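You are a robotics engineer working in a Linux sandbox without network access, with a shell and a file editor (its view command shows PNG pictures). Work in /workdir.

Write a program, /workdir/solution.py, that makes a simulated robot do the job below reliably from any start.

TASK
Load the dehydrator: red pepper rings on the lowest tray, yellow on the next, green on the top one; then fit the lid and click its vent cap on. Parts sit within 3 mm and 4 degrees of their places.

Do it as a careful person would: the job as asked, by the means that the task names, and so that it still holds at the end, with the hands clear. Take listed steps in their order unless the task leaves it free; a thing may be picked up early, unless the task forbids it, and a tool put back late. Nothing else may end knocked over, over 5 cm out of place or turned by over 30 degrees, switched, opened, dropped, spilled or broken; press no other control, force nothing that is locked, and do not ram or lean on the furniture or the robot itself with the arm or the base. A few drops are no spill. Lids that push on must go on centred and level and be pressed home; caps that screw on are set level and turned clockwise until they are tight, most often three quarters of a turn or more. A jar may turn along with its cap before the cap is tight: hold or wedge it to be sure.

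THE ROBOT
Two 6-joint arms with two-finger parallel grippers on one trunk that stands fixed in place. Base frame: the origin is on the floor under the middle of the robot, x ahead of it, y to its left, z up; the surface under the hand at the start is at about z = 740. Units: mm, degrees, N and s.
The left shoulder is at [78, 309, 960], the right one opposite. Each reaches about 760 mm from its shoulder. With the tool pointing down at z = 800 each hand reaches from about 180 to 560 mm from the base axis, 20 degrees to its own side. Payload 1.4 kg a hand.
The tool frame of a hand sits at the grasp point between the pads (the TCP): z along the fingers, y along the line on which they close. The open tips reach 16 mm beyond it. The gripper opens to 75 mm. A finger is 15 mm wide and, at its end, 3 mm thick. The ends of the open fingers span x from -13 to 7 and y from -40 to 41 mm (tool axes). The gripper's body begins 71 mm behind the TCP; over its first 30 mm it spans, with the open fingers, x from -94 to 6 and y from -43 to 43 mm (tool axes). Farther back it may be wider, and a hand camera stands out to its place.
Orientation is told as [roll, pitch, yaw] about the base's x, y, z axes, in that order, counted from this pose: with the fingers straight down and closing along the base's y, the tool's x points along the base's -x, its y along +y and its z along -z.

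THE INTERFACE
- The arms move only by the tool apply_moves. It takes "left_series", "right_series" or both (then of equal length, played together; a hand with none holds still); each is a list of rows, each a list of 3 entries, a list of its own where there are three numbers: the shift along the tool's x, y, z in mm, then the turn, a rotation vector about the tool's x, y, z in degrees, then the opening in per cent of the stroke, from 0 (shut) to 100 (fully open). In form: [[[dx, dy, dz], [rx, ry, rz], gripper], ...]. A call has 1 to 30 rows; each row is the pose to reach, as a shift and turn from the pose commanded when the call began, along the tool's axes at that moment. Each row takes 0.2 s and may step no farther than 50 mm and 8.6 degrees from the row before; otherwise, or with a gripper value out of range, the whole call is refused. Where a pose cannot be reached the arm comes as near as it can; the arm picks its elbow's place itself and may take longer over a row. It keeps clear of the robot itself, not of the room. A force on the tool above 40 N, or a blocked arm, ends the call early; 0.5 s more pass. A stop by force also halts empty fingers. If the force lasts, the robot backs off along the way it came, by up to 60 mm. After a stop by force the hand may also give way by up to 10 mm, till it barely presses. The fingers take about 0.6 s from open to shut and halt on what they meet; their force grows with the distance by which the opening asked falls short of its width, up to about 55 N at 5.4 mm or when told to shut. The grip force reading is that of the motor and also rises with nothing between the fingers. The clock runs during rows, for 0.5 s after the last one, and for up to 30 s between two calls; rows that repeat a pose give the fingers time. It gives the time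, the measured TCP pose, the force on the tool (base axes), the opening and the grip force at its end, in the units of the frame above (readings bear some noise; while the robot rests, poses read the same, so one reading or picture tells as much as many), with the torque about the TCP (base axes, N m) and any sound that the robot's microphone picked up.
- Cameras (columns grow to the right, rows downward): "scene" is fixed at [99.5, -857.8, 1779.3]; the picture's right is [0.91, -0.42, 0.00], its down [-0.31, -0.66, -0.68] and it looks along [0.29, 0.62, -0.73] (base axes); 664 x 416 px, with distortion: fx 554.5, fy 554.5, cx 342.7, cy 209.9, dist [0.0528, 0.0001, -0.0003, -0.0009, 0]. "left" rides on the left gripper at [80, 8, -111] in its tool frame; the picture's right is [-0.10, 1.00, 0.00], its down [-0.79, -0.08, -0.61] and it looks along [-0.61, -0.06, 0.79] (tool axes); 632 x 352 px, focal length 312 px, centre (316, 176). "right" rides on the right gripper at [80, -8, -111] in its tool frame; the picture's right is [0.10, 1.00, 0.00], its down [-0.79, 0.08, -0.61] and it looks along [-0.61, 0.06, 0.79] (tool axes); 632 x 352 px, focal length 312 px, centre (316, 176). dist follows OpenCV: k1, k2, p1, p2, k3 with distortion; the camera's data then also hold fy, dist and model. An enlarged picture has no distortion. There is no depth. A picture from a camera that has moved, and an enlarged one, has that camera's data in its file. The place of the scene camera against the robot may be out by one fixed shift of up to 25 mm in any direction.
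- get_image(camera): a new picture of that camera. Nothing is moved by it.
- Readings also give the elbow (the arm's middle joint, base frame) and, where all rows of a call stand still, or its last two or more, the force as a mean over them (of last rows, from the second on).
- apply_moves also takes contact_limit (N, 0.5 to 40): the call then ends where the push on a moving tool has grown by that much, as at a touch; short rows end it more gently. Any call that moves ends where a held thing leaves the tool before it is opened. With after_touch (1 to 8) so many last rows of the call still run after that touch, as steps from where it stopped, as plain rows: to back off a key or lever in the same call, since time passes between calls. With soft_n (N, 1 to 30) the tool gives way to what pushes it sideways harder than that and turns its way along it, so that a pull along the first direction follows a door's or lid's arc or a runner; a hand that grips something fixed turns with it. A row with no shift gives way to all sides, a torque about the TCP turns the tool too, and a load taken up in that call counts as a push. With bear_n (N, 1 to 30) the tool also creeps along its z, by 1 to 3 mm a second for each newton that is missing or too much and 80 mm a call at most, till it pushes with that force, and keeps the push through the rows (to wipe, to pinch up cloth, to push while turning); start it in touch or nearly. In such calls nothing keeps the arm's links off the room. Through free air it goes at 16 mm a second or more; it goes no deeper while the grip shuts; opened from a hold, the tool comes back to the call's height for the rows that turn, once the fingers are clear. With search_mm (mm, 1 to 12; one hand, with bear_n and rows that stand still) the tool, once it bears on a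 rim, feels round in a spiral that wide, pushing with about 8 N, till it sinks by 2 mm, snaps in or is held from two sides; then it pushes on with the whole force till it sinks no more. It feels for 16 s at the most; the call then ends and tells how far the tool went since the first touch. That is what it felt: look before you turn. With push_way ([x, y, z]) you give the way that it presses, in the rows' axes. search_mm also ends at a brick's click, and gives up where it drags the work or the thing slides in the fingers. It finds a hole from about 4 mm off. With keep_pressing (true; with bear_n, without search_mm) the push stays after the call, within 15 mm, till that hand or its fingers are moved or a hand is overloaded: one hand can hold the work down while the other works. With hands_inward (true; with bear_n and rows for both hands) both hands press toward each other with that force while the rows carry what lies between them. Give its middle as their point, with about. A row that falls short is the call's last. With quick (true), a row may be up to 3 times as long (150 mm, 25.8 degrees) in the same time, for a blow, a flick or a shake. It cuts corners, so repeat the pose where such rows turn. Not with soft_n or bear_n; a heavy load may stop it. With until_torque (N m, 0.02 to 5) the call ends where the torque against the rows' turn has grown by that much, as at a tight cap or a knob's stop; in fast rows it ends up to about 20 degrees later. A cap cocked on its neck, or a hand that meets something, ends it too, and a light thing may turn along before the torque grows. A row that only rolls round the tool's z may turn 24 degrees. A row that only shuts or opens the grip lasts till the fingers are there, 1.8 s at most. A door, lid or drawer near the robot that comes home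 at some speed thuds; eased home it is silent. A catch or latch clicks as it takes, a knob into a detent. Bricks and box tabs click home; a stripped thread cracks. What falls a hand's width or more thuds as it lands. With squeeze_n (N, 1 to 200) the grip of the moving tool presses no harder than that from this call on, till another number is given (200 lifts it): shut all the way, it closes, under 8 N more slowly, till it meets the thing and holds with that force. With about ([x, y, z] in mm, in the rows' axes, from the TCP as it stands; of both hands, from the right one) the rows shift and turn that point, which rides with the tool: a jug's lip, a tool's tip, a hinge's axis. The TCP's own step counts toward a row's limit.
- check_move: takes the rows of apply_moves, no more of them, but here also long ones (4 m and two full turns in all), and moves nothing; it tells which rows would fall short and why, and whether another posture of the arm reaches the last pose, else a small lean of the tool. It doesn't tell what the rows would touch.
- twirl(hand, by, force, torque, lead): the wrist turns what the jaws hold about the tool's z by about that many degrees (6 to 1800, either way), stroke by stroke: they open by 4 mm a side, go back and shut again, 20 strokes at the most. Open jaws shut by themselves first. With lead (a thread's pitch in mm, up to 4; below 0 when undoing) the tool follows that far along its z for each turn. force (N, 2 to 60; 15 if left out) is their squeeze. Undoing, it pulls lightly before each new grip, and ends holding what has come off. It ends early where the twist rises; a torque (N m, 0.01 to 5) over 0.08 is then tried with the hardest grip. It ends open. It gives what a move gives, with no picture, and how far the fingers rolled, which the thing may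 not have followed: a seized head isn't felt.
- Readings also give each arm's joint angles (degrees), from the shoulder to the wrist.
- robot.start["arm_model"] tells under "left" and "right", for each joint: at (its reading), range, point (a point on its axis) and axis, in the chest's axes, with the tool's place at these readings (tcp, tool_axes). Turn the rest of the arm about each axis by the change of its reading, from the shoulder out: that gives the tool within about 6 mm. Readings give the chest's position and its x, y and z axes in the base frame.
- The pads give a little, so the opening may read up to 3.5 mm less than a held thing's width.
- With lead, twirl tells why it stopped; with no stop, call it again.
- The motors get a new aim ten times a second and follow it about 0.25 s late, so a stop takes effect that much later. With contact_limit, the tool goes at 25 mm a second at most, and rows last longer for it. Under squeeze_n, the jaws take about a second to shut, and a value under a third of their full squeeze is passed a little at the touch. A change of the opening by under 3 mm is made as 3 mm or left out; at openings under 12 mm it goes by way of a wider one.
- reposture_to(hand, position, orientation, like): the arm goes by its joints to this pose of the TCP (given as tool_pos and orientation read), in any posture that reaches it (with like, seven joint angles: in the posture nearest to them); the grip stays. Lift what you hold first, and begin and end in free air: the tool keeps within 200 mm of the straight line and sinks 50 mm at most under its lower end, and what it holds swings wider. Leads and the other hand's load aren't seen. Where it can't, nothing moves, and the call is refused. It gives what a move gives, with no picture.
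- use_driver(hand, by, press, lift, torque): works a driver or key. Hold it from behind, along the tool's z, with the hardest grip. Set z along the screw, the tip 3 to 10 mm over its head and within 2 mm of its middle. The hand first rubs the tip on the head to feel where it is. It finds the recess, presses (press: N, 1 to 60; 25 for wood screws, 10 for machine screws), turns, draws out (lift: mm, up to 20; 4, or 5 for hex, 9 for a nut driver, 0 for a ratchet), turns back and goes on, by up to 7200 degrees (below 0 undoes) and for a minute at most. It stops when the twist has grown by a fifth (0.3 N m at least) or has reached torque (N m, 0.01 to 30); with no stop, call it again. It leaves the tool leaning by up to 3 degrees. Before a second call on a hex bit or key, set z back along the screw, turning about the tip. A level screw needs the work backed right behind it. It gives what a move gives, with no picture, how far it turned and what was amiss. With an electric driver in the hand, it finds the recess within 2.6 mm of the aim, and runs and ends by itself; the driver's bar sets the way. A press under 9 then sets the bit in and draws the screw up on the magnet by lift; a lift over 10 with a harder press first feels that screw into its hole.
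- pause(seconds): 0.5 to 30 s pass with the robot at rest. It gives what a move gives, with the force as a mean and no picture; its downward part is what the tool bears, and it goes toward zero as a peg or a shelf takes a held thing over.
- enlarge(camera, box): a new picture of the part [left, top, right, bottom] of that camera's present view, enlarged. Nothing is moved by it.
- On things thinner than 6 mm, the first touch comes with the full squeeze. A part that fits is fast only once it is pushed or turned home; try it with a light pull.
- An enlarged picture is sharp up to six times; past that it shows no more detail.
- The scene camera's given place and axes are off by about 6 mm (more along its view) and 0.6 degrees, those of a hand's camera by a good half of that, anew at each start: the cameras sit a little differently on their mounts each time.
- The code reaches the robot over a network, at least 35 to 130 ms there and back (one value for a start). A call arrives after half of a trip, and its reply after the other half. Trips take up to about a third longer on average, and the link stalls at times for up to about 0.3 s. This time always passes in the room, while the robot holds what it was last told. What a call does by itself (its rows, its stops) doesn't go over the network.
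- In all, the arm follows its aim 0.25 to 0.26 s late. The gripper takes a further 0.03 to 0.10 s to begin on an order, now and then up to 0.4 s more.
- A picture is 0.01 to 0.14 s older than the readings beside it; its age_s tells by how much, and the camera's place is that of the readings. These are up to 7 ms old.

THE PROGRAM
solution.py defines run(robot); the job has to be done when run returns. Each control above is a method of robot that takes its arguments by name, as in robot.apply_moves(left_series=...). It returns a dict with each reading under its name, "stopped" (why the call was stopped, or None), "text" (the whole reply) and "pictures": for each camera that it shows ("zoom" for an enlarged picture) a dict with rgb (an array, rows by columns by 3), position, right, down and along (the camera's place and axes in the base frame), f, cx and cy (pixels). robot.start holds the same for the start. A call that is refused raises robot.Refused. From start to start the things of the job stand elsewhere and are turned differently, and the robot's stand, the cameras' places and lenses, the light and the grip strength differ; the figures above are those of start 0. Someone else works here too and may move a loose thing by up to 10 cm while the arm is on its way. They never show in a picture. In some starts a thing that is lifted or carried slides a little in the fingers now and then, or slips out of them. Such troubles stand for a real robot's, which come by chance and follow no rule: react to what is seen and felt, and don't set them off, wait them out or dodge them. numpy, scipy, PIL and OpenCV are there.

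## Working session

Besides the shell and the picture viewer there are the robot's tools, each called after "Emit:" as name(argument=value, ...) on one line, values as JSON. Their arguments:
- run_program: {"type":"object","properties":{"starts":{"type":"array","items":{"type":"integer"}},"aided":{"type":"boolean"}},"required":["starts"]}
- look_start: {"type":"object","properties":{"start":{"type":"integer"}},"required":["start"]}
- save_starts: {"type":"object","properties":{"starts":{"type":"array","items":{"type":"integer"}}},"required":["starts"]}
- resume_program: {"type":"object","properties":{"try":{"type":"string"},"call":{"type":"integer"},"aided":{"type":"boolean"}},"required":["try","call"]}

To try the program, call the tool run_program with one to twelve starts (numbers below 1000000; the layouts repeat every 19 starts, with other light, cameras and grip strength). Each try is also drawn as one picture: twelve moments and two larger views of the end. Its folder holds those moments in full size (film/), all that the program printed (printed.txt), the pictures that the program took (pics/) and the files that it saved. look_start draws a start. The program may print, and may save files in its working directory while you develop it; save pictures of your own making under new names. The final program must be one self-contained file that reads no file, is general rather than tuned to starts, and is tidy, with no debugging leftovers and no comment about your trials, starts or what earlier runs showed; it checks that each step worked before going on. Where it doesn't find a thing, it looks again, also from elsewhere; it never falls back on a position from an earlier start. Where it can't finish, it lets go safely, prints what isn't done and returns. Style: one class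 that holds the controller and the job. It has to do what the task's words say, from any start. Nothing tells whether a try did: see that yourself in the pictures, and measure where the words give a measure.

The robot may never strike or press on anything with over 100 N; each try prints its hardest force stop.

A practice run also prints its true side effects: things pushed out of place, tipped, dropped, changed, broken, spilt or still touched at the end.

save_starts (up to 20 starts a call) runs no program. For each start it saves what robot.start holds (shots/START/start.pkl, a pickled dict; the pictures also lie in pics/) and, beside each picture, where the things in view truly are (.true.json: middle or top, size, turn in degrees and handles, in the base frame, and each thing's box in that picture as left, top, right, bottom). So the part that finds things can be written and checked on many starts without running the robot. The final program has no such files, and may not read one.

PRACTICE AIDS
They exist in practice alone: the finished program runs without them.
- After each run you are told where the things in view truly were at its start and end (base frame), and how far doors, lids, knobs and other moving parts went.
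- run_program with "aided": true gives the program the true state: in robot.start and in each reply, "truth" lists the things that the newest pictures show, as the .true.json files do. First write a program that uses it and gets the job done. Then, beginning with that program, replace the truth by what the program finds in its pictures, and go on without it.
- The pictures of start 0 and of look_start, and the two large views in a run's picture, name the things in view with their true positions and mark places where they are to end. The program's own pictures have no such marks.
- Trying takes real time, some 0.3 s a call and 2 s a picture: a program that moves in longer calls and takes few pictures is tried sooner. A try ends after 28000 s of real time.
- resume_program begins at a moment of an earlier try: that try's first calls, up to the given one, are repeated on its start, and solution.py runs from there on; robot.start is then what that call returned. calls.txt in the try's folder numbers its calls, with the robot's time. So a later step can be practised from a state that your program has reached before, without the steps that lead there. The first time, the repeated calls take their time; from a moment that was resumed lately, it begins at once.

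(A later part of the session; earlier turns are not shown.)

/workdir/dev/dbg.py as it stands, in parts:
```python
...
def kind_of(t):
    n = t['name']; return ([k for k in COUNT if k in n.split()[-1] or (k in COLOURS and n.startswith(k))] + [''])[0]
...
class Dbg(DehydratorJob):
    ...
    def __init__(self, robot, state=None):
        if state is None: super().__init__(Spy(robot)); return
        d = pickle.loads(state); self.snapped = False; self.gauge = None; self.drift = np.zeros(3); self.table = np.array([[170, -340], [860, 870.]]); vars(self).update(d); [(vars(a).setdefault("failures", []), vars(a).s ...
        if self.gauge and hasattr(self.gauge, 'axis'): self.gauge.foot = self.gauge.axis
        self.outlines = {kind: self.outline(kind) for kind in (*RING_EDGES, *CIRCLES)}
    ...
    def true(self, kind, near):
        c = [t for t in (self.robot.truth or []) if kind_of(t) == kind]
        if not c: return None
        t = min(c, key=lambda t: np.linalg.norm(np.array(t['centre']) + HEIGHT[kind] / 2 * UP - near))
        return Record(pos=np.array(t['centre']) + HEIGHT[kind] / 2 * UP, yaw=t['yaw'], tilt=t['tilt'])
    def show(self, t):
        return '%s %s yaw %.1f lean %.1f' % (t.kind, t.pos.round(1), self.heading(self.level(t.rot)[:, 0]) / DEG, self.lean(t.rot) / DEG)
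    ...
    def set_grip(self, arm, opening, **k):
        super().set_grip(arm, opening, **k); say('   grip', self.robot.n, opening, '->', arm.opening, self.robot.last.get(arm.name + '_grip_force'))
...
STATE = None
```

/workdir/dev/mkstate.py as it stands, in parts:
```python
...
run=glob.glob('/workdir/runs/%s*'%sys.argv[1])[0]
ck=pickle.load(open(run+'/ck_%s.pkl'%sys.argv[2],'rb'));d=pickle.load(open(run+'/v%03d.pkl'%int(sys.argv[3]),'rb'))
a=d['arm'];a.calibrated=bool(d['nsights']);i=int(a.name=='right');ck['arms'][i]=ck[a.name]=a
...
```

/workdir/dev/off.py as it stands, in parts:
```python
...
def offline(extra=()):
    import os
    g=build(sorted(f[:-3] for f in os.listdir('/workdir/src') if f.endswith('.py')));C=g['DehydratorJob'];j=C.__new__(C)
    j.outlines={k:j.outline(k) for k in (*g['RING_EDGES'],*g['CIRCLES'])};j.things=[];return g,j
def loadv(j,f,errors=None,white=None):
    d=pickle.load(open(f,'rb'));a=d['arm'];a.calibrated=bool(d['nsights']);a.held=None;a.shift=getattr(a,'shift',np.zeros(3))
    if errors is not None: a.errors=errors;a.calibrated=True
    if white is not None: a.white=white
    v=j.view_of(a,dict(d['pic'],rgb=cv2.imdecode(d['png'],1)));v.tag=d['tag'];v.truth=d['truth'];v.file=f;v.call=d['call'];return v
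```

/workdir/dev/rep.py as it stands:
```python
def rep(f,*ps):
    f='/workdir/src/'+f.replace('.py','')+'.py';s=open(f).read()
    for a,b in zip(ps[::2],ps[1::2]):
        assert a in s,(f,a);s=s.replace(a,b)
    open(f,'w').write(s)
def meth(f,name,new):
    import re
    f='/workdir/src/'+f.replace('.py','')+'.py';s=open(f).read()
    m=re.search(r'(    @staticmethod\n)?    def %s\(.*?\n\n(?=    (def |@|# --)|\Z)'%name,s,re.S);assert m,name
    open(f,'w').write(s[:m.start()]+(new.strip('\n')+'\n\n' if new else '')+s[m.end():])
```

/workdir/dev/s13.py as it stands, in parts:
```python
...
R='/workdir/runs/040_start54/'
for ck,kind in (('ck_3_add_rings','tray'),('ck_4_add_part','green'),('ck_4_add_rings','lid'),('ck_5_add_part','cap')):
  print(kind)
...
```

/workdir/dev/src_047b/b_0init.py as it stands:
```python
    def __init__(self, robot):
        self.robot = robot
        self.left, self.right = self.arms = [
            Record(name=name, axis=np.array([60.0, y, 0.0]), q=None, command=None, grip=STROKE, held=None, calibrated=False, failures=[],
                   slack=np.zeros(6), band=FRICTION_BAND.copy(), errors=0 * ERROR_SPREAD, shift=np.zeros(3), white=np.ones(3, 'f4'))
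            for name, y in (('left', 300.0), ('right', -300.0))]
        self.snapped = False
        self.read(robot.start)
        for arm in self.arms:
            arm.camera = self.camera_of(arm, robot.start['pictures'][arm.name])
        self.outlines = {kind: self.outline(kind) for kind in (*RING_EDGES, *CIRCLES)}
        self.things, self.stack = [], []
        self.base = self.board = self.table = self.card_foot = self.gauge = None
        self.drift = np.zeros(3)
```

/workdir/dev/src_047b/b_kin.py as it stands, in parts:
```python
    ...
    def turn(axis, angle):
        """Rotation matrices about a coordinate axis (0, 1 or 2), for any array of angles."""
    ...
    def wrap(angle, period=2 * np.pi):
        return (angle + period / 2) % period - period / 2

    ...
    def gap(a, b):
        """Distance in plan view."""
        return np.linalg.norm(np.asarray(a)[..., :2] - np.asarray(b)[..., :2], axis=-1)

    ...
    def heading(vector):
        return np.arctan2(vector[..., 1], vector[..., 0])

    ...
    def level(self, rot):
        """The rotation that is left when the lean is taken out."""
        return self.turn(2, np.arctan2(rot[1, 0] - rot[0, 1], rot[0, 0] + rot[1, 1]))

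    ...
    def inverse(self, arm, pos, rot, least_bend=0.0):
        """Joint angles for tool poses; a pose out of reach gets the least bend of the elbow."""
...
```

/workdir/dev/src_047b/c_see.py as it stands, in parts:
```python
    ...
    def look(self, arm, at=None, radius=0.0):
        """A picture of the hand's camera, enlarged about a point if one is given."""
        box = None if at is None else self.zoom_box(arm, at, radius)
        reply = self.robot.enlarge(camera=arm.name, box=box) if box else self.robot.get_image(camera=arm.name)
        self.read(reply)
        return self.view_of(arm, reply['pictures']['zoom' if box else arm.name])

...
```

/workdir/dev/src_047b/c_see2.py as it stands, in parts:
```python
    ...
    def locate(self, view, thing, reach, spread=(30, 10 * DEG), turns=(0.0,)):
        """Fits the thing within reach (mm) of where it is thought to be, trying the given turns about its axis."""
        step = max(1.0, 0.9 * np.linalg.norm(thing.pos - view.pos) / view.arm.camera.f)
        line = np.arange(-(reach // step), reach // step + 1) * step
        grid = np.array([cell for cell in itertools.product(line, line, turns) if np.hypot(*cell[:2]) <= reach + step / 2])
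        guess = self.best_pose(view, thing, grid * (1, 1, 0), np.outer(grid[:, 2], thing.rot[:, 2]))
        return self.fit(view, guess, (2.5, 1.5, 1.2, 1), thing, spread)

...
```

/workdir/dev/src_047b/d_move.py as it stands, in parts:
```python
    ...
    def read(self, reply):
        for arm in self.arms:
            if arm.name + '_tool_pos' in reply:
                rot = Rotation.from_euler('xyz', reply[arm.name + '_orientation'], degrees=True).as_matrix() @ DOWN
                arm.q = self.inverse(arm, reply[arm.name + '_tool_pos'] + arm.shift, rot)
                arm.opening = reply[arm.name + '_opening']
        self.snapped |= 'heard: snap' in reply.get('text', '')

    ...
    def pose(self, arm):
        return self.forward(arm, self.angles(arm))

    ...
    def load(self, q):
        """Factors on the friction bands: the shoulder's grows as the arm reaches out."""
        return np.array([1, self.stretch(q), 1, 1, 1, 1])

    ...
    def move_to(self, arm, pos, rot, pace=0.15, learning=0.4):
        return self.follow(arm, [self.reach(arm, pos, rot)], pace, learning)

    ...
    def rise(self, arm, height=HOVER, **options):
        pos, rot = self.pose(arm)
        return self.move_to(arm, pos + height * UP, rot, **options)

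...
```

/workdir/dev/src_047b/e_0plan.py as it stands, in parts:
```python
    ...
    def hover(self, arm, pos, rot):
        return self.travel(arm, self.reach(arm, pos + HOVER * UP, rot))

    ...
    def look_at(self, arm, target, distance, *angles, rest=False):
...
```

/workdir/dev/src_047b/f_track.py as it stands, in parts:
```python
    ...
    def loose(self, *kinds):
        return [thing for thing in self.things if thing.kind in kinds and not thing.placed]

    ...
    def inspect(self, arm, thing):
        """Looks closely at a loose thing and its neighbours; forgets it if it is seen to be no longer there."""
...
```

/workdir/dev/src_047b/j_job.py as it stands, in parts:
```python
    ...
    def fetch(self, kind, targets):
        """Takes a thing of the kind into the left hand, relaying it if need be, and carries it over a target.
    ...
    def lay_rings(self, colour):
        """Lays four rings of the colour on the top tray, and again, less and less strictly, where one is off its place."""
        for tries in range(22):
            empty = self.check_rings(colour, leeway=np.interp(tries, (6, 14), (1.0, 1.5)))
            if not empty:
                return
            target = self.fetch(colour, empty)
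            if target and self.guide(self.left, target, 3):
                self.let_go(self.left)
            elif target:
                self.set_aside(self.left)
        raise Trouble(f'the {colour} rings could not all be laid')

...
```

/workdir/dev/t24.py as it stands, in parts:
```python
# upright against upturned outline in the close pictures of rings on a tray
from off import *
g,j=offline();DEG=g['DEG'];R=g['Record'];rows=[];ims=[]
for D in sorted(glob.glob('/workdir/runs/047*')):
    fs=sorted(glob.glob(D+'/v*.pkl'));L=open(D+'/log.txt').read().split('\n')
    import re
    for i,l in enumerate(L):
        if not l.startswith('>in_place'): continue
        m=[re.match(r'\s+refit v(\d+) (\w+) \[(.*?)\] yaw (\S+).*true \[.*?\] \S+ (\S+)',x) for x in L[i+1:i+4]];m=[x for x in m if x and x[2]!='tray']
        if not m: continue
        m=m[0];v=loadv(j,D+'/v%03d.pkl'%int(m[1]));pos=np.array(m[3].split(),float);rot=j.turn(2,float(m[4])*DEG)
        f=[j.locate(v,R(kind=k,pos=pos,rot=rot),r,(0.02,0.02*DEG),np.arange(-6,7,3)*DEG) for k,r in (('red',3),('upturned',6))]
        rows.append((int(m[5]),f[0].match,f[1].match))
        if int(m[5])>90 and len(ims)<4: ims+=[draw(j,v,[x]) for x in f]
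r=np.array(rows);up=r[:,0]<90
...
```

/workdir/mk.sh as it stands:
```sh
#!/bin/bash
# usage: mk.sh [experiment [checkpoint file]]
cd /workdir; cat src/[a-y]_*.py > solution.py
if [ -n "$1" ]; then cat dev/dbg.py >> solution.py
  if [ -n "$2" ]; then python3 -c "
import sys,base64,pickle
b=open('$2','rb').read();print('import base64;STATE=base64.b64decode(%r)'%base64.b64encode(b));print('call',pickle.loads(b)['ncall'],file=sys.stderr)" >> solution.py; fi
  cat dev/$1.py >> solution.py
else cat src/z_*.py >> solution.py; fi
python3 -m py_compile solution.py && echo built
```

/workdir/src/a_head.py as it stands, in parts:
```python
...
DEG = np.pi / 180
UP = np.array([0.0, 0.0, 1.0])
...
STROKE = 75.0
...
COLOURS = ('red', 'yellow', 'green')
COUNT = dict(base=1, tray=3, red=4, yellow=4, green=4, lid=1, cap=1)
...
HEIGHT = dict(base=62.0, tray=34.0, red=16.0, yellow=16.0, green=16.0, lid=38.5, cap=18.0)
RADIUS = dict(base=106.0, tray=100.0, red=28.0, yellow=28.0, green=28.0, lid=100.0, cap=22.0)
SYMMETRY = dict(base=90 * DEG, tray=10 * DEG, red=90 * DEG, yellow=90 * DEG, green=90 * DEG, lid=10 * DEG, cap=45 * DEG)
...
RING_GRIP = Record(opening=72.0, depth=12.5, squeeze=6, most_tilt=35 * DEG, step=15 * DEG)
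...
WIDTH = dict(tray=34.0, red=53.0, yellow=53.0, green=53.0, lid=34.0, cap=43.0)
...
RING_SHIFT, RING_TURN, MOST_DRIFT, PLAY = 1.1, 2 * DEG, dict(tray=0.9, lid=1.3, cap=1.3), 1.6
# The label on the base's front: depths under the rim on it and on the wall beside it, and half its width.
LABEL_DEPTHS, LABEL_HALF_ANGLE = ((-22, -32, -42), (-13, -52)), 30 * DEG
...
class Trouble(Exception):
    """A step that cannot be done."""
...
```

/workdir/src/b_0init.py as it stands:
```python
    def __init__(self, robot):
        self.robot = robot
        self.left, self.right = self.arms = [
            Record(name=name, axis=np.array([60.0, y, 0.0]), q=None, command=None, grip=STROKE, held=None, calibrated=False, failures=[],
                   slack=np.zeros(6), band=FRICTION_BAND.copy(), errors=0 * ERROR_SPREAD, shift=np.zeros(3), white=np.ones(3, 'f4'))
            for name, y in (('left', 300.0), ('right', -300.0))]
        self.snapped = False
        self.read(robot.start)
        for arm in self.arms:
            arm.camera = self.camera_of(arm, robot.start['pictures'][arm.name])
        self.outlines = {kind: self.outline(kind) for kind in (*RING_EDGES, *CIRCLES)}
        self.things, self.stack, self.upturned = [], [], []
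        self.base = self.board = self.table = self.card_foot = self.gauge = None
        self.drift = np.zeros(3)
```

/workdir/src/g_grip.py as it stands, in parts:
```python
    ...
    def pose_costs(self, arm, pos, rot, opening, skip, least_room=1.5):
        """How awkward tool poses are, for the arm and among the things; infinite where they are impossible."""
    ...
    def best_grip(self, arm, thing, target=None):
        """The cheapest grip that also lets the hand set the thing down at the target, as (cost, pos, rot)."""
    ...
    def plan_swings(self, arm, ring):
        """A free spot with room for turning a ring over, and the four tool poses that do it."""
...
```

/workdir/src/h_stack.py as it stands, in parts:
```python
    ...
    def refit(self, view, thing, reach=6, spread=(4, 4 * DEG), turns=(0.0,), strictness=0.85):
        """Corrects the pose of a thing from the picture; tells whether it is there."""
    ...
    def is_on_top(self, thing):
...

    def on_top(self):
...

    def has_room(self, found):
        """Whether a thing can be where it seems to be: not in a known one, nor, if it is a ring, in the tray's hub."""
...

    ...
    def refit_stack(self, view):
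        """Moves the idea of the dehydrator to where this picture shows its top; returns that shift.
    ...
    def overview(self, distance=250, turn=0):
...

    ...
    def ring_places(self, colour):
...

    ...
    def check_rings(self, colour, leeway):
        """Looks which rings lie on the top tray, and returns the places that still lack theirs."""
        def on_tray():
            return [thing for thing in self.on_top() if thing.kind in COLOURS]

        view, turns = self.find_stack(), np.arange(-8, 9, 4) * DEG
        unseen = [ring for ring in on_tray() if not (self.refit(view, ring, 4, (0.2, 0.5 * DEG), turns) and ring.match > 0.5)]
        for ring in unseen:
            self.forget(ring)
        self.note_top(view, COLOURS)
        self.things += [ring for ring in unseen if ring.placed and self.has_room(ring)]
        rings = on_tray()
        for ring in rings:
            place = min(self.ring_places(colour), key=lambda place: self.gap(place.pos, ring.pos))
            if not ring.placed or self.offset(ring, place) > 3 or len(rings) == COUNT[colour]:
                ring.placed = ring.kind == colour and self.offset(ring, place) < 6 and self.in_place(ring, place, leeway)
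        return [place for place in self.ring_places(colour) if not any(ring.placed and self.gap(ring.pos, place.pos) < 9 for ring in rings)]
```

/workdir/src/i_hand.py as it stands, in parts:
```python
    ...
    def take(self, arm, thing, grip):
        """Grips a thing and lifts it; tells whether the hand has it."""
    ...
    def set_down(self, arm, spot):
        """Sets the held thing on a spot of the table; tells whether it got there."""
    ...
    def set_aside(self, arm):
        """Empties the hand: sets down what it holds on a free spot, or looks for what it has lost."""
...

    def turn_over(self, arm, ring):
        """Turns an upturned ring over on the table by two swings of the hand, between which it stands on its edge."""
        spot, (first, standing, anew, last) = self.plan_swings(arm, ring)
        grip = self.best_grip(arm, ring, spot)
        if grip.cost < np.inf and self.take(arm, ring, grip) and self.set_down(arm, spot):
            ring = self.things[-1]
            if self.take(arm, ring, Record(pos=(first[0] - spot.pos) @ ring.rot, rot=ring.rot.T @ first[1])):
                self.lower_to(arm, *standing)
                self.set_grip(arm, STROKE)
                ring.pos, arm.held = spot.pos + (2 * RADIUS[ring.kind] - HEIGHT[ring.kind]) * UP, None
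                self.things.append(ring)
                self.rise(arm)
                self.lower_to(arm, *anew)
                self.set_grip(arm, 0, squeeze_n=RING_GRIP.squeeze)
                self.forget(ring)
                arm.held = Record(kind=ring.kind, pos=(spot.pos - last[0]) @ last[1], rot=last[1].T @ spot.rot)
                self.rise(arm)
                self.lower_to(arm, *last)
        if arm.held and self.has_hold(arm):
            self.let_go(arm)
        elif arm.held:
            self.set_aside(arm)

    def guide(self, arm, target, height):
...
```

```bash
cd /workdir/dev && python3 - <<'EOF'
from rep import *
meth('i_hand','turn_over','''
    def turn_over(self, arm, ring):
        """Sets an upturned ring on the table and turns it by two swings of the hand, between which it stands on its edge."""
        spot, poses = self.plan_swings(arm, ring)
        grip = self.best_grip(arm, ring, spot)
        if grip.cost == np.inf or not self.take(arm, ring, grip):
            return
        if not self.set_down(arm, spot):
            self.set_aside(arm)
            return
        ring, arm.grip = self.things[-1], STROKE
        ring.pos = spot.pos + (2 * RADIUS[ring.kind] - HEIGHT[ring.kind]) * UP
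        for (pos, rot), opening in zip(poses, (0, STROKE, 0, STROKE)):
            self.hover(arm, pos, rot)
            self.move_to(arm, pos + 8 * UP, rot)
            self.move_to(arm, pos, rot, learning=0)
            self.set_grip(arm, opening, squeeze_n=RING_GRIP.squeeze)
            self.rise(arm)
            if arm.opening < WIDTH[ring.kind] - 9:
                break
        ring.pos, arm.grip = spot.pos, STROKE
        self.inspect(arm, ring)
''')
rep('j_job',
"""            if not empty:
                return
            target = self.fetch(colour, empty)
""",
"""            if not empty:
                return
            while self.upturned:
                self.turn_over(self.left, self.upturned.pop())
            target = self.fetch(colour, empty)
""")
EOF
cd /workdir; sed -i 's/self.snapped = False; self.gauge = None;/self.snapped = False; self.upturned = []; self.gauge = None;/; s/for _n in .nudge measure_drift/for _n in '"'"'turn_over nudge measure_drift/' dev/dbg.py
cat > dev/t25.py <<'EOF'
from off import *
g,j=offline();DEG=g['DEG'];R=g['Record']
for D in sorted(glob.glob('/workdir/runs/047*')):
  for ck in ('2_add_part','4_add_part'):
    try: d=pickle.load(open(D+'/ck_%s.pkl'%ck,'rb'))
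    except Exception: continue
    vars(j).update(d);ring=R(kind='red',pos=j.stack[-1].pos+(39,39,-14),rot=np.eye(3));t=time.time()
    try:
        spot,poses=j.plan_swings(j.left,ring)
        print(D[-3:],ck,spot.pos,'head-radial %.0f'%(j.wrap(j.heading(spot.rot[:,0])-j.heading(spot.pos-j.left.axis))/DEG),[(j.inverse(j.left,p,r)/DEG).round().astype(int).tolist() for p,r in poses[:2]],[j.pose_costs(j.left,p[None],r[None],75,[]).round(1)[0] for p,r in poses],'%.1fs'%(time.time()-t))
    except Exception as e: print(D[-3:],ck,repr(e),'%.1fs'%(time.time()-t))
EOF
cd dev; python3 t25.py
```

```text
136 2_add_part [380. 570. 756.] head-radial -85 [[55, 53, 72, -114, -49, -105], [21, 66, 53, -101, 36, -60]] [np.float64(7.0), np.float64(4.5), np.float64(7.0), np.float64(3.3)] 0.2s
138 2_add_part [395. 480. 756.] head-radial -73 [[44, 41, 97, -138, -50, -89], [9, 67, 54, -94, 32, -47]] [np.float64(6.8), np.float64(4.8), np.float64(6.8), np.float64(3.5)] 0.2s
138 4_add_part [425. 525. 756.] head-radial -77 [[46, 50, 79, -127, -50, -92], [14, 77, 32, -86, 33, -52]] [np.float64(6.9), np.float64(5.1), np.float64(6.9), np.float64(3.1)] 0.2s
142 2_add_part [350. 465. 756.] head-radial 60 [[11, 30, 120, -163, 49, 73], [47, 64, 59, -92, -26, 35]] [np.float64(6.5), np.float64(3.9), np.float64(6.5), np.float64(2.7)] 0.2s
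142 4_add_part [440. 495. 756.] head-radial 78 [[13, 50, 78, -126, 50, 93], [45, 75, 36, -88, -34, 53]] [np.float64(6.9), np.float64(4.8), np.float64(6.9), np.float64(3.1)] 0.2s
144 2_add_part [365. 435. 756.] head-radial 51 [[7, 27, 127, -178, 45, 58], [39, 69, 51, -85, -22, 29]] [np.float64(6.2), np.float64(3.7), np.float64(6.2), np.float64(2.5)] 0.2s
144 4_add_part [440. 510. 756.] head-radial -89 [[43, 59, 61, -105, -48, -109], [10, 67, 52, -103, 37, -64]] [np.float64(7.1), np.float64(4.6), np.float64(7.1), np.float64(3.3)] 0.2s
145 2_add_part [335. 465. 756.] head-radial 59 [[12, 28, 124, -166, 49, 72], [49, 63, 64, -94, -25, 34]] [np.float64(6.5), np.float64(3.8), np.float64(6.5), np.float64(2.6)] 0.3s
145 4_add_part [425. 525. 756.] head-radial -77 [[46, 50, 79, -127, -50, -92], [14, 77, 32, -86, 33, -52]] [np.float64(6.9), np.float64(5.1), np.float64(6.9), np.float64(3.1)] 0.1s
146 2_add_part [425. 525. 756.] head-radial 88 [[18, 57, 64, -107, 48, 109], [51, 66, 54, -103, -37, 64]] [np.float64(7.9), np.float64(5.3), np.float64(7.9), np.float64(3.3)] 0.1s
146 4_add_part [425. 525. 756.] head-radial -77 [[46, 50, 79, -127, -50, -92], [14, 77, 32, -86, 33, -52]] [np.float64(6.9), np.float64(5.1), np.float64(6.9), np.float64(3.1)] 0.1s
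147 2_add_part [380. 525. 756.] head-radial -65 [[51, 39, 102, -151, -49, -76], [18, 75, 36, -82, 29, -41]] [np.float64(6.6), np.float64(4.5), np.float64(6.6), np.float64(2.8)] 0.2s
147 4_add_part [425. 525. 756.] head-radial -77 [[46, 50, 79, -127, -50, -92], [14, 77, 32, -86, 33, -52]] [np.float64(6.9), np.float64(5.1), np.float64(6.9), np.float64(3.1)] 0.1s
148 2_add_part [410. 570. 756.] head-radial -83 [[51, 56, 67, -115, -50, -100], [20, 75, 37, -91, 36, -58]] [np.float64(7.0), np.float64(5.3), np.float64(7.0), np.float64(3.2)] 0.1s
148 4_add_part [380. 585. 756.] head-radial -87 [[56, 56, 66, -110, -49, -107], [23, 67, 51, -101, 36, -62]] [np.float64(7.1), np.float64(4.6), np.float64(7.1), np.float64(3.3)] 0.1s
149 2_add_part [380. 510. 756.] head-radial -78 [[49, 44, 91, -130, -50, -97], [14, 64, 59, -100, 33, -51]] [np.float64(6.9), np.float64(4.3), np.float64(6.9), np.float64(3.1)] 0.2s
150 2_add_part [410. 465. 756.] head-radial -70 [[41, 40, 98, -143, -50, -84], [7, 70, 46, -89, 31, -45]] [np.float64(6.8), np.float64(4.1), np.float64(6.8), np.float64(2.9)] 0.1s
150 4_add_part [455. 480. 756.] head-radial -84 [[39, 56, 67, -113, -49, -103], [6, 70, 45, -96, 36, -60]] [np.float64(7.0), np.float64(4.5), np.float64(7.0), np.float64(3.3)] 0.1s
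```

```bash
cd /workdir && cat dev/mkstate.py; sed -n 318,330p runs/047_start149/log.txt; sed -n 515,524p runs/047_start149/calls.txt
```

```text
# usage: mkstate.py RUN checkpoint view  -> /workdir/dev/state.pkl (the state just after that picture)
import sys,glob,pickle
run=glob.glob('/workdir/runs/%s*'%sys.argv[1])[0]
ck=pickle.load(open(run+'/ck_%s.pkl'%sys.argv[2],'rb'));d=pickle.load(open(run+'/v%03d.pkl'%int(sys.argv[3]),'rb'))
a=d['arm'];a.calibrated=bool(d['nsights']);i=int(a.name=='right');ck['arms'][i]=ck[a.name]=a
ck.update(things=d['things'],stack=d['stack'],base=d['stack'][0],ncall=d['call'])
pickle.dump(ck,open('/workdir/dev/state.pkl','wb'))
   settle 0 moves [ 0.3 -0.   0. ] [-0.1  0.1 -0.1]
   grip 516 65.5 -> 65.3 0.0
>check_rings 517 yellow
   refit v224 tray [494.2 255.5 856. ] yaw -60.0 lean 0.2 d [-2.5 -0.6 -0.4] m 0.91 s 0.67  | true [480. 261. 856.] -60.0 0
   refit v224 yellow [532.6 294.4 841.9] yaw 90.0 lean 0.4 d [ 0.1 -0.1  0. ] m 0.86 s 0.72  | true [518. 300. 842.] 90.0 0
   refit v224 yellow [533.3 221.1 844.9] yaw 1.1 lean 0.1 d [-0.8  4.2 -0. ] m 0.42 s 1.00  | true [516. 225. 842.] -179.0 180
>in_place 519 yellow [533.2 218.2 837.3] yaw -0.5 lean 1.6 yellow [533.9 216.9 841.9] yaw -179.0 lean 0.0 
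   refit v225 tray [494.8 257.9 856.3] yaw -59.7 lean 0.2 d [0.6 2.4 0.3] m 0.95 s 0.32  | true [480. 261. 856.] -60.0 0
   refit v226 yellow [533.8 220.6 842.2] yaw -0.5 lean 0.0 d [-2.5  1.3 -0. ] m 0.24 s 0.96 FAIL | true [516. 225. 842.] -179.0 180
<in_place FAILED
<check_rings empty 3
>take 523 left yellow [533.8 220.6 842.2] yaw -0.5 lean 0.0 cost 4.1 tilt 10
   refit v227 yellow [533.1 219.5 838.7] yaw 0.0 lean 0.7 d [-0.7 -1.1 -3.5] m 0.77 s 1.00  | true [516. 225. 842.] -179.0 180
515 1146.7 s enlarge
516 1148.2 s apply_moves
517 1151.7 s apply_moves
518 1155.0 s apply_moves
519 1155.0 s get_image
520 1161.0 s apply_moves
521 1162.6 s pause
522 1162.7 s get_image
523 1162.8 s enlarge
524 1166.3 s apply_moves
```

```bash
cd /workdir && python3 dev/mkstate.py 047_start149 3_add_part 224 && cat > dev/exp.py <<'EOF'
class X(Dbg):
    def set_grip(j, arm, opening, **k):
        super().set_grip(arm, opening, **k)
        if j.tag in ('set_down',):
            v = j.look(arm); t = j.true('yellow', j.pose(arm)[0]); print('grip', opening, arm.opening, 'tcp', j.pose(arm)[0].round(1), t and (t.pos - 8 * UP, t.yaw, t.tilt), 'v', v.id)
    def turn_over(j, arm, ring):
        super().turn_over(arm, ring); j.look(arm); t = j.true('yellow', j.pose(arm)[0]); print('turned', j.robot.n, t and (t.pos - 8 * UP, t.yaw, t.tilt), j.show(j.things[-1])); raise Trouble('stop')
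def run(robot):
    j = X(robot, STATE)
    try: j.lay_rings('yellow')
    except Trouble as e: print(e)
EOF
./mk.sh exp dev/state.pkl
```

```text
built
call 519
```

Emit:
resume_program(try="047_start149", call=519, aided=true)

```text
start 149: the program ran to its end; ended at 1289 s after 55 calls; force stops 0; side effects: none; picture: runs/048_start149/film.png
truly, at the start (base frame, mm): dehydrator base middle [480.0, 260.0, 771.0], turned -89.0 degrees; drying tray middle [321.0, 511.0, 757.0], turned -4.0 degrees; red pepper ring middle [375.0, -100.0, 758.0], turned 10.0 degrees; red pepper ring middle [289.0, -14.0, 758.0], turned 23.0 degrees; red pepper ring middle [461.0, -99.0, 758.0], turned 73.0 degrees; red pepper ring middle [289.0, 72.0, 758.0], turned 53.0 degrees; drying tray middle [363.0, 739.0, 757.0], turned 2.0 degrees; yellow pepper ring middle [593.0, 82.0, 748.0], turned 94.0 degrees; yellow pepper ring middle [375.0, -185.0, 758.0], turned 26.0 degrees; yellow pepper ring middle [292.0, -284.0, 748.0], turned -179.0 degrees; yellow pepper ring middle [451.0, -291.0, 748.0], turned -89.0 degrees; drying tray middle [563.0, 556.0, 757.0], turned -4.0 degrees; green pepper ring middle [275.0, 224.0, 748.0], turned -12.0 degrees; green pepper ring middle [288.0, -185.0, 758.0], turned 33.0 degrees; green pepper ring middle [503.0, 96.0, 758.0], turned 167.0 degrees; green pepper ring middle [378.0, -12.0, 758.0], turned 65.0 degrees
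truly, at the end (base frame, mm): dehydrator base middle [480.0, 260.0, 771.0], turned -89.0 degrees; drying tray middle [480.0, 260.0, 812.0], turned -51.0 degrees; red pepper ring middle [520.0, 223.0, 807.0], turned 1.0 degrees; red pepper ring middle [519.0, 300.0, 807.0], turned 91.0 degrees; drying tray middle [480.0, 261.0, 839.0], turned -60.0 degrees; yellow pepper ring middle [379.0, 573.0, 748.0], turned 120.0 degrees; yellow pepper ring middle [518.0, 300.0, 834.0], turned 90.0 degrees; yellow pepper ring middle [292.0, -284.0, 748.0], turned -179.0 degrees; yellow pepper ring middle [451.0, -291.0, 748.0], turned -89.0 degrees; drying tray middle [563.0, 556.0, 757.0], turned -4.0 degrees; green pepper ring middle [275.0, 224.0, 748.0], turned -12.0 degrees; green pepper ring middle [288.0, -185.0, 758.0], turned 33.0 degrees; dehydrator lid middle [714.0, -113.0, 759.0], turned 133.0 degrees; vent cap middle [300.0, 297.0, 749.0], turned -69.0 degrees; large maple chopping board middle [376.0, -57.0, 745.0], turned -90.0 degrees
grip 66.3 66.4 tcp [394.6 566.3 760.6] (array([379., 564., 748.]), -60.0, 180) v 8
grip 0 49.4 tcp [397.4 562.  758.2] (array([382., 565., 748.]), -61.0, 180) v 9
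grip 75.0 75.1 tcp [390.7 578.9 772.7] (array([381., 575., 765.]), 130.0, 83) v 10
grip 0 49.4 tcp [396.4 561.8 773.7] (array([376., 572., 765.]), 112.0, 83) v 11
grip 75.0 75.1 tcp [390.  576.  764.7] (array([379., 573., 748.]), 120.0, 0) v 12
turned 574 (array([379., 573., 748.]), 120.0, 0) yellow [391.5 572.3 758.6] yaw 30.8 lean 1.2
stop
```

```bash
cd /workdir && cat > dev/exp.py <<'EOF'
class X(Dbg):
    def turn_over(j, arm, ring):
        k = ring.kind; super().turn_over(arm, ring); j.look(arm); t = j.true(k, j.pose(arm)[0]); print('turned', j.robot.n, t and (t.pos - 8 * UP, t.yaw, t.tilt))
def run(robot):
    j = X(robot, STATE); colour = COLOURS[len(j.stack) - 2]
    try:
        ring = j.on_top()[0]; ring.placed = False; j.turn_over(j.left, ring); j.lay_rings(colour); j.overview(); print('done', j.robot.n, [(t['centre'], t['tilt']) for t in j.robot.truth if kind_of(t) == colour])
    except Trouble as e: print(e)
EOF
./mk.sh exp runs/047_start144/ck_2_add_rings.pkl; for s in 147 142 148; do grep CHECKPOINT runs/047_start$s/log.txt | grep rings; done
```

```text
built
CHECKPOINT 2_add_rings call 296 time 550.9
CHECKPOINT 3_add_rings call 530 time 985.4
CHECKPOINT 4_add_rings call 910 time 1646.2
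CHECKPOINT 2_add_rings call 299 time 604.9
CHECKPOINT 3_add_rings call 542 time 1023.3
CHECKPOINT 4_add_rings call 788 time 1456.9
CHECKPOINT 2_add_rings call 337 time 620.3
CHECKPOINT 3_add_rings call 584 time 1062.2
CHECKPOINT 4_add_rings call 861 time 1547.2call 265
```

Emit:
resume_program(try="047_start144", call=265, aided=true)

```text
start 144: the program ran to its end; ended at 954 s after 164 calls; force stops 0; side effects: none; picture: runs/049_start144/film.png
truly, at the start (base frame, mm): dehydrator base middle [463.0, 218.0, 771.0], turned -90.0 degrees; drying tray middle [339.0, 442.0, 757.0], turned 0.0 degrees; red pepper ring middle [431.0, -51.0, 758.0], turned 121.0 degrees; red pepper ring middle [343.0, -55.0, 758.0], turned 23.0 degrees; red pepper ring middle [349.0, -135.0, 758.0], turned 5.0 degrees; red pepper ring middle [404.0, 35.0, 758.0], turned 63.0 degrees; drying tray middle [385.0, 694.0, 757.0], turned 4.0 degrees; yellow pepper ring middle [646.0, 88.0, 748.0], turned 100.0 degrees; yellow pepper ring middle [458.0, -258.0, 758.0], turned 75.0 degrees; yellow pepper ring middle [312.0, -334.0, 748.0], turned -123.0 degrees; yellow pepper ring middle [638.0, -307.0, 748.0], turned -179.0 degrees; drying tray middle [576.0, 480.0, 757.0], turned 14.0 degrees; green pepper ring middle [425.0, -152.0, 758.0], turned -59.0 degrees; green pepper ring middle [341.0, -226.0, 758.0], turned 32.0 degrees; green pepper ring middle [502.0, 56.0, 758.0], turned 121.0 degrees; green pepper ring middle [513.0, -148.0, 758.0], turned 51.0 degrees
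truly, at the end (base frame, mm): dehydrator base middle [463.0, 218.0, 771.0], turned -90.0 degrees; drying tray middle [463.0, 218.0, 812.0], turned -39.0 degrees; red pepper ring middle [503.0, 257.0, 807.0], turned 89.0 degrees; red pepper ring middle [419.0, 257.0, 807.0], turned -91.0 degrees; red pepper ring middle [502.0, 179.0, 807.0], turned 0.0 degrees; red pepper ring middle [424.0, 180.0, 807.0], turned 90.0 degrees; drying tray middle [385.0, 694.0, 757.0], turned 4.0 degrees; yellow pepper ring middle [646.0, 88.0, 748.0], turned 100.0 degrees; yellow pepper ring middle [459.0, -259.0, 758.0], turned 75.0 degrees; yellow pepper ring middle [312.0, -334.0, 748.0], turned -123.0 degrees; yellow pepper ring middle [638.0, -307.0, 748.0], turned -179.0 degrees; drying tray middle [576.0, 480.0, 757.0], turned 14.0 degrees; green pepper ring middle [426.0, -153.0, 758.0], turned -59.0 degrees; green pepper ring middle [342.0, -226.0, 758.0], turned 32.0 degrees; green pepper ring middle [514.0, -149.0, 758.0], turned 51.0 degrees; dehydrator lid middle [732.0, -138.0, 759.0], turned 14.0 degrees
turned 304 (array([418., -23., 758.]), -138.0, 180)
a red pepper ring was not found
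```

```bash
cd /workdir; grep -n "force\|STOPPED\|TEXT\|FAILED\|^>" runs/049*/log.txt | cut -c1-150; ./mk.sh exp runs/047_start142/ck_2_add_rings.pkl
```

```text
1:>turn_over 265 left red [414.3 264.9 815.5] yaw 91.0 lean 0.0
2:>take 265 left red [414.3 264.9 815.5] yaw 91.0 lean 0.0 cost 5.1 tilt 0
8:>set_down 273 left red [410. -15. 766.] yaw -135.0 lean 0.0
15:>inspect 300 left red [410. -15. 766.] yaw 45.1 lean 0.2
16:>check_rings 304 red
22:>inspect 306 left red [414. -25. 758.] yaw -46.6 lean 2.2
23:>take 308 left red [415.3 -23.1 757.7] yaw -46.1 lean 3.9 cost 3.2 tilt 5
30:>guide 322 left red [412.1 262.7 814.7] yaw 0.5 lean 0.0 
46:>check_rings 340 red
builtcall 299
```

Emit:
resume_program(try="047_start142", call=299, aided=true)

```text
start 142: the program ran to its end; ended at 1221 s after 223 calls; force stops 0; side effects: none; picture: runs/050_start142/film.png
truly, at the start (base frame, mm): dehydrator base middle [460.0, 206.0, 771.0], turned 1.0 degrees; drying tray middle [271.0, 435.0, 757.0], turned 1.0 degrees; red pepper ring middle [330.0, -145.0, 758.0], turned 9.0 degrees; red pepper ring middle [244.0, -58.0, 758.0], turned 23.0 degrees; red pepper ring middle [409.0, -335.0, 748.0], turned -48.0 degrees; red pepper ring middle [410.0, 21.0, 758.0], turned -177.0 degrees; drying tray middle [376.0, 724.0, 757.0], turned -93.0 degrees; yellow pepper ring middle [332.0, 26.0, 758.0], turned 81.0 degrees; yellow pepper ring middle [289.0, -233.0, 758.0], turned -85.0 degrees; yellow pepper ring middle [242.0, -142.0, 758.0], turned 35.0 degrees; yellow pepper ring middle [429.0, -155.0, 758.0], turned 124.0 degrees; drying tray middle [503.0, 445.0, 757.0], turned 1.0 degrees; green pepper ring middle [566.0, 43.0, 748.0], turned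 161.0 degrees; green pepper ring middle [308.0, -331.0, 748.0], turned 135.0 degrees; green pepper ring middle [424.0, -65.0, 758.0], turned 89.0 degrees; green pepper ring middle [333.0, -57.0, 758.0], turned 64.0 degrees
truly, at the end (base frame, mm): dehydrator base middle [460.0, 206.0, 771.0], turned 1.0 degrees; drying tray middle [460.0, 205.0, 812.0], turned -39.0 degrees; red pepper ring middle [499.0, 245.0, 807.0], turned 91.0 degrees; red pepper ring middle [419.0, 247.0, 807.0], turned 92.0 degrees; red pepper ring middle [499.0, 167.0, 807.0], turned 92.0 degrees; red pepper ring middle [422.0, 166.0, 807.0], turned 179.0 degrees; drying tray middle [376.0, 724.0, 757.0], turned -93.0 degrees; yellow pepper ring middle [332.0, 26.0, 758.0], turned 81.0 degrees; yellow pepper ring middle [289.0, -233.0, 758.0], turned -85.0 degrees; yellow pepper ring middle [242.0, -142.0, 758.0], turned 35.0 degrees; yellow pepper ring middle [429.0, -155.0, 758.0], turned 124.0 degrees; drying tray middle [503.0, 445.0, 757.0], turned 1.0 degrees; green pepper ring middle [566.0, 43.0, 748.0], turned 161.0 degrees; green pepper ring middle [308.0, -331.0, 748.0], turned 135.0 degrees; green pepper ring middle [424.0, -65.0, 758.0], turned 89.0 degrees; green pepper ring middle [333.0, -57.0, 758.0], turned 64.0 degrees
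turned 339 (array([336., 463., 748.]), -179.0, 180)
a red pepper ring was not found
```

```bash
cd /workdir; sed -n 23,60p runs/049*/log.txt | cut -c1-170; cat > dev/t26.py <<'EOF'
from off import *
import re
g,j=offline();DEG=g['DEG'];R=g['Record']
def both(v,t,reach,spread):
    return [j.locate(v,R(kind=k,pos=t.pos,rot=t.rot),reach,spread,np.arange(-6,7,3)*DEG) for k in ('red','upturned')]
rows=[]
for D in sorted(glob.glob('/workdir/runs/049*')+glob.glob('/workdir/runs/050*')+glob.glob('/workdir/runs/047*')):
    L=open(D+'/log.txt').read().split('\n');n=0
    for i,l in enumerate(L):
        if not l.startswith('>guide'): continue
        m=[re.match(r'\s+refit v(\d+) (red|yellow|green) \[(.*?)\] yaw (\S+).*true \[.*?\] \S+ (\S+)',x) for x in L[i+1:i+5]];m=[x for x in m if x]
        if not m: continue
        m=m[0];v=loadv(j,D+'/v%03d.pkl'%int(m[1]));t=R(pos=np.array(m[3].split(),float),rot=j.turn(2,float(m[4])*DEG))
        f=both(v,t,3,(5,6*DEG));rows.append((int(m[5]),f[0].match,f[1].match))
        if int(m[5])>90 and '047' not in D: print(D,rows[-1])
r=np.array(rows);up=r[:,0]<90
for n,m in (('upright',up),('upturned',~up)): print(n,m.sum(),'\n',np.percentile(np.c_[r[m,1:],r[m,2]-r[m,1]],[0,5,50,95,100],axis=0).T)
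EOF
cd dev; time python3 t26.py
```

```text
>take 308 left red [415.3 -23.1 757.7] yaw -46.1 lean 3.9 cost 3.2 tilt 5
   refit v9 red [412.2 -23.4 761.9] yaw -45.6 lean 2.6 d [-3.1 -0.3  4.2] m 0.66 s 1.00  | true [418. -23. 766.] -138.0 180
   refit v10 red [411.2 -23.7 764.2] yaw -46.6 lean 1.9 d [-1.  -0.3  2.3] m 0.68 s 1.00  | true [418. -23. 766.] -138.0 180
   settle 4 moves [ 0.8 -0.3  3. ] [-0.7 -0.7  0.3]
   grip 318 0 -> 49.0 9.4
   refit v11 red [412.  -23.4 800.6] yaw -46.3 lean 1.8 d [ 0.5  0.5 -0.8] m 0.69 s 0.75  | true [418. -23. 803.] -138.0 180
   refit v12 red [410.6 259.3 852.6] yaw -1.8 lean 1.4 d [-0.9  0.1  1.3] m 0.65 s 0.74  | true [418. 251. 855.] -92.0 179
>guide 322 left red [412.1 262.7 814.7] yaw 0.5 lean 0.0 
   refit v13 tray [452.7 226.8 829.3] yaw -37.8 lean 0.3 d [1.6 2.9 0.5] m 0.90 s 0.33  | true [463. 218. 829.] -39.0 0
   refit v14 red [412.  259.2 850.3] yaw -1.1 lean 0.2 d [ 1.5 -0.1 -2.3] m 0.52 s 0.78  | true [419. 251. 855.] -92.0 179
   refit v14 red [412.2 259.2 850.1] yaw -0.8 lean 0.3 d [ 0.5 -0.1 -1.1] m 0.53 s 0.78  | true [419. 251. 855.] -92.0 179
   refit v15 tray [452.1 224.3 829.2] yaw -37.9 lean 0.1 d [-0.7 -2.5 -0.1] m 0.81 s 0.28  | true [463. 218. 829.] -39.0 0
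   refit v16 red [414.  264.6 825.8] yaw 1.5 lean 0.4 d [-0.1 -0.   0. ] m 0.59 s 0.79  | true [421. 258. 831.] -90.0 179
   refit v17 tray [452.5 225.2 829.2] yaw -37.7 lean 0.2 d [0.5 0.9 0. ] m 0.88 s 0.23  | true [463. 218. 829.] -39.0 0
   refit v18 red [412.6 262.6 816.3] yaw 1.1 lean 0.5 d [ 0.5 -0.  -0.8] m 0.61 s 0.79  | true [419. 255. 822.] -91.0 178
   settle 3 moves [ 0.7 -0.4  2. ] [-0.1 -1.  -0.1]
   refit v19 tray [452.1 224.8 829. ] yaw -38.2 lean 0.1 d [-0.4 -0.5 -0.3] m 0.85 s 0.25  | true [463. 218. 829.] -39.0 0
   refit v20 red [414.2 263.6 820.3] yaw 0.4 lean 1.0 d [-0.1  0.   0.1] m 0.61 s 0.79  | true [421. 257. 826.] -91.0 179
   settle 1 moves [-0.3 -0.  -0.9] [-0.1 -0.4  0.2]
   refit v21 tray [452.1 224.7 828.9] yaw -37.9 lean 0.2 d [-0.  -0.  -0.1] m 0.88 s 0.24  | true [463. 218. 829.] -39.0 0
   refit v22 red [412.8 263.5 817.1] yaw 0.6 lean 0.4 d [-0.1 -0.1  0.1] m 0.59 s 0.80  | true [419. 257. 823.] -91.0 179
   settle 0 moves [-0.3 -0.1 -0.7] [ 0.  -0.4  0.1]
   grip 339 61.0 -> 61.2 0.0
>check_rings 340 red
   refit v23 tray [451.4 224.2 829.6] yaw -38.4 lean 0.1 d [-0.7 -0.6  0.7] m 0.91 s 0.40  | true [463. 218. 829.] -39.0 0
   refit v23 red [413.  185.4 815.4] yaw 0.4 lean 0.4 d [-0.1 -0.1 -0. ] m 0.75 s 1.00  | true [424. 180. 815.] 90.0 0
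   refit v23 red [490.1 263.7 815.5] yaw 1.2 lean 0.3 d [-0. -0. -0.] m 0.82 s 0.71  | true [503. 257. 815.] 89.0 0
   refit v23 red [490.6 186.3 815.4] yaw -0.8 lean 0.2 d [ 0.1 -0.2 -0. ] m 0.67 s 0.95  | true [502. 179. 815.] 0.0 0
   refit v23 red [412.1 262.9 817.8] yaw 0.6 lean 0.4 d [-3.1 -0.8  0. ] m 0.30 s 0.96 FAIL | true [419. 257. 815.] -91.0 180
<check_rings empty 1
/workdir/runs/049_start144 (179, np.float64(0.5328947368421053), np.float64(0.6343283582089553))
/workdir/runs/050_start142 (178, np.float64(0.5588235294117647), np.float64(0.6985294117647058))
/workdir/runs/050_start142 (179, np.float64(0.43037974683544306), np.float64(0.5064935064935064))
upright 134 
 [[ 0.41  0.47  0.6   0.79  0.92]
 [ 0.24  0.28  0.4   0.75  0.77]
 [-0.43 -0.34 -0.15  0.03  0.1 ]]
upturned 23 
 [[ 0.43  0.51  0.55  0.65  0.72]
 [ 0.51  0.58  0.66  0.71  0.71]
 [-0.03 -0.01  0.11  0.15  0.17]]
real	0m8.300s
user	0m7.912s
sys	0m0.433s
```

```bash
cd /workdir/dev && python3 - <<'EOF'
from rep import *
rep('b_0init',"self.things, self.stack, self.upturned = [], [], []","self.things, self.stack = [], []")
meth('h_stack','offset','''
    def offset(self, ring):
        """How far a ring is off the nearest place, as a share of what is aimed for."""
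        shift = min(self.gap(ring.pos, place.pos) for place in self.ring_places(ring.kind))
        turn = self.wrap(self.heading((self.base.rot.T @ ring.rot)[:, 0]), SYMMETRY[ring.kind])
        return max(shift / RING_SHIFT, abs(turn) / RING_TURN)

    def close_up(self, ring):
        """Measures the top tray from close by; returns an enlarged picture of a ring on it and that ring laid flat."""
        view = self.look_at(self.left, ring.pos, 190, 0, -12, rest=True)
        if view is None or self.refit_stack(view) is None:
            return None, None
        flat = Record(kind=ring.kind, pos=np.r_[ring.pos[:2], self.ring_places(ring.kind)[0].pos[2]], rot=self.level(ring.rot))
        return self.look(self.left, flat.pos, 34), flat
''')
meth('h_stack','in_place','''
    def in_place(self, ring, leeway):
        view, flat = self.close_up(ring)
        if not (view and self.refit(view, flat, 3, **LYING_FLAT)):
            return False
        ring.pos, ring.rot = flat.pos, flat.rot
        return self.offset(ring) < leeway + 0.3 * ring.placed

    def is_upturned(self, ring):
        """Whether a ring on the top tray lies upside down, which its taper shows."""
        view, flat = self.close_up(ring)
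        if view is None:
            return False
        upright, upturned = (self.locate(view, Record(kind=kind, pos=flat.pos, rot=flat.rot), 8, **LYING_FLAT) for kind in (ring.kind, 'upturned'))
        return upturned.match > max(upright.match + 0.1, 0.35)
''')
rep('h_stack',
"""        self.things += [ring for ring in unseen if ring.placed and self.has_room(ring)]
        rings = on_tray()
        for ring in rings:
            place = min(self.ring_places(colour), key=lambda place: self.gap(place.pos, ring.pos))
            if not ring.placed or self.offset(ring, place) > 3 or len(rings) == COUNT[colour]:
                ring.placed = ring.kind == colour and self.offset(ring, place) < 6 and self.in_place(ring, place, leeway)
""",
"""        self.things += [ring for ring in unseen if self.has_room(ring) and (ring.placed or self.is_upturned(ring))]
        rings = on_tray()
        for ring in rings:
            if not ring.placed or self.offset(ring) > 3 or len(rings) == COUNT[colour]:
                ring.placed = ring.kind == colour and self.offset(ring) < 6 and self.in_place(ring, leeway)
""")
rep('j_job',
"""            while self.upturned:
                self.turn_over(self.left, self.upturned.pop())
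""",
"""            for ring in self.loose(colour):
                if self.is_on_top(ring) and self.is_upturned(ring):
                    self.turn_over(self.left, ring)
""")
rep('a_head',"# The label on the base's front","# How a ring is fitted to a picture where it must lie flat on a tray.\nLYING_FLAT = dict(spread=(0.02, 0.02 * DEG), turns=np.arange(-6, 7, 3) * DEG)\n# The label on the base's front")
EOF
sed -e "s/(('red',3),('upturned',6))/(('red',8),('upturned',8))/" -e "s/rot=j.turn(2,float(m\[4\])\*DEG)/rot=j.turn(2,float(m[4])*DEG);pos[:2]+=np.random.uniform(-2,2,2)/" t24.py > t27.py; python3 t27.py; cd ..
cat > dev/exp.py <<'EOF'
class X(Dbg):
    def turn_over(j, arm, ring):
        k = ring.kind; super().turn_over(arm, ring); j.look(arm); t = j.true(k, j.pose(arm)[0]); print('turned', j.robot.n, t and (t.pos - 8 * UP, t.yaw, t.tilt))
    def is_upturned(j, ring):
        r = super().is_upturned(ring); print('upturned?', j.robot.n, r, j.last_fit.match); return r
    def search(j, kind, count):
        if len(j.loose(kind)) < count: raise Trouble('search')
        return True
def run(robot):
    j = X(robot, STATE); colour = COLOURS[len(j.stack) - 2]
    try:
        ring = j.on_top()[0]; ring.placed = False; j.turn_over(j.left, ring); j.lay_rings(colour); j.overview(); print('done', j.robot.n, [(t['centre'], t['tilt']) for t in j.robot.truth if kind_of(t) == colour])
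    except Trouble as e: print(e)
EOF
./mk.sh exp runs/047_start144/ck_2_add_rings.pkl
```

```text
upright 245 
 [[ 0.47  0.54  0.6   0.66  0.71]
 [ 0.15  0.19  0.26  0.34  0.38]
 [-0.49 -0.43 -0.33 -0.26 -0.2 ]]
upturned 19 
 [[0.22 0.24 0.26 0.29 0.3 ]
 [0.4  0.42 0.47 0.52 0.52]
 [0.13 0.14 0.21 0.26 0.26]]
built
call 265
```

Emit:
resume_program(try="047_start144", call=265, aided=true)

```text
start 144: the program ran to its end; ended at 903 s after 181 calls; force stops 0; side effects: none; picture: runs/051_start144/film.png
truly, at the start (base frame, mm): dehydrator base middle [463.0, 218.0, 771.0], turned -90.0 degrees; drying tray middle [339.0, 442.0, 757.0], turned 0.0 degrees; red pepper ring middle [431.0, -51.0, 758.0], turned 121.0 degrees; red pepper ring middle [343.0, -55.0, 758.0], turned 23.0 degrees; red pepper ring middle [349.0, -135.0, 758.0], turned 5.0 degrees; red pepper ring middle [404.0, 35.0, 758.0], turned 63.0 degrees; drying tray middle [385.0, 694.0, 757.0], turned 4.0 degrees; yellow pepper ring middle [646.0, 88.0, 748.0], turned 100.0 degrees; yellow pepper ring middle [458.0, -258.0, 758.0], turned 75.0 degrees; yellow pepper ring middle [312.0, -334.0, 748.0], turned -123.0 degrees; yellow pepper ring middle [638.0, -307.0, 748.0], turned -179.0 degrees; drying tray middle [576.0, 480.0, 757.0], turned 14.0 degrees; green pepper ring middle [425.0, -152.0, 758.0], turned -59.0 degrees; green pepper ring middle [341.0, -226.0, 758.0], turned 32.0 degrees; green pepper ring middle [502.0, 56.0, 758.0], turned 121.0 degrees; green pepper ring middle [513.0, -148.0, 758.0], turned 51.0 degrees
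truly, at the end (base frame, mm): dehydrator base middle [463.0, 218.0, 771.0], turned -90.0 degrees; drying tray middle [463.0, 218.0, 812.0], turned -39.0 degrees; red pepper ring middle [503.0, 257.0, 807.0], turned 89.0 degrees; red pepper ring middle [426.0, 257.0, 807.0], turned 0.0 degrees; red pepper ring middle [502.0, 180.0, 807.0], turned 0.0 degrees; red pepper ring middle [424.0, 180.0, 807.0], turned 90.0 degrees; drying tray middle [385.0, 694.0, 757.0], turned 4.0 degrees; yellow pepper ring middle [646.0, 88.0, 748.0], turned 100.0 degrees; yellow pepper ring middle [458.0, -258.0, 758.0], turned 75.0 degrees; yellow pepper ring middle [312.0, -334.0, 748.0], turned -123.0 degrees; yellow pepper ring middle [638.0, -307.0, 748.0], turned -179.0 degrees; drying tray middle [576.0, 480.0, 757.0], turned 14.0 degrees; green pepper ring middle [425.0, -152.0, 758.0], turned -59.0 degrees; green pepper ring middle [341.0, -226.0, 758.0], turned 32.0 degrees; green pepper ring middle [502.0, 56.0, 758.0], turned 121.0 degrees; green pepper ring middle [513.0, -148.0, 758.0], turned 51.0 degrees
turned 304 (array([416., -26., 758.]), -137.0, 180)
upturned? 338 True 0.44516129032258067
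upturned? 358 True 0.41818181818181815
turned 400 (array([367., -44., 758.]), -62.0, 0)
done 446 [([503.0, 257.0, 807.0], 0), ([426.0, 257.0, 807.0], 0), ([502.0, 180.0, 807.0], 0), ([424.0, 180.0, 807.0], 0)]
```

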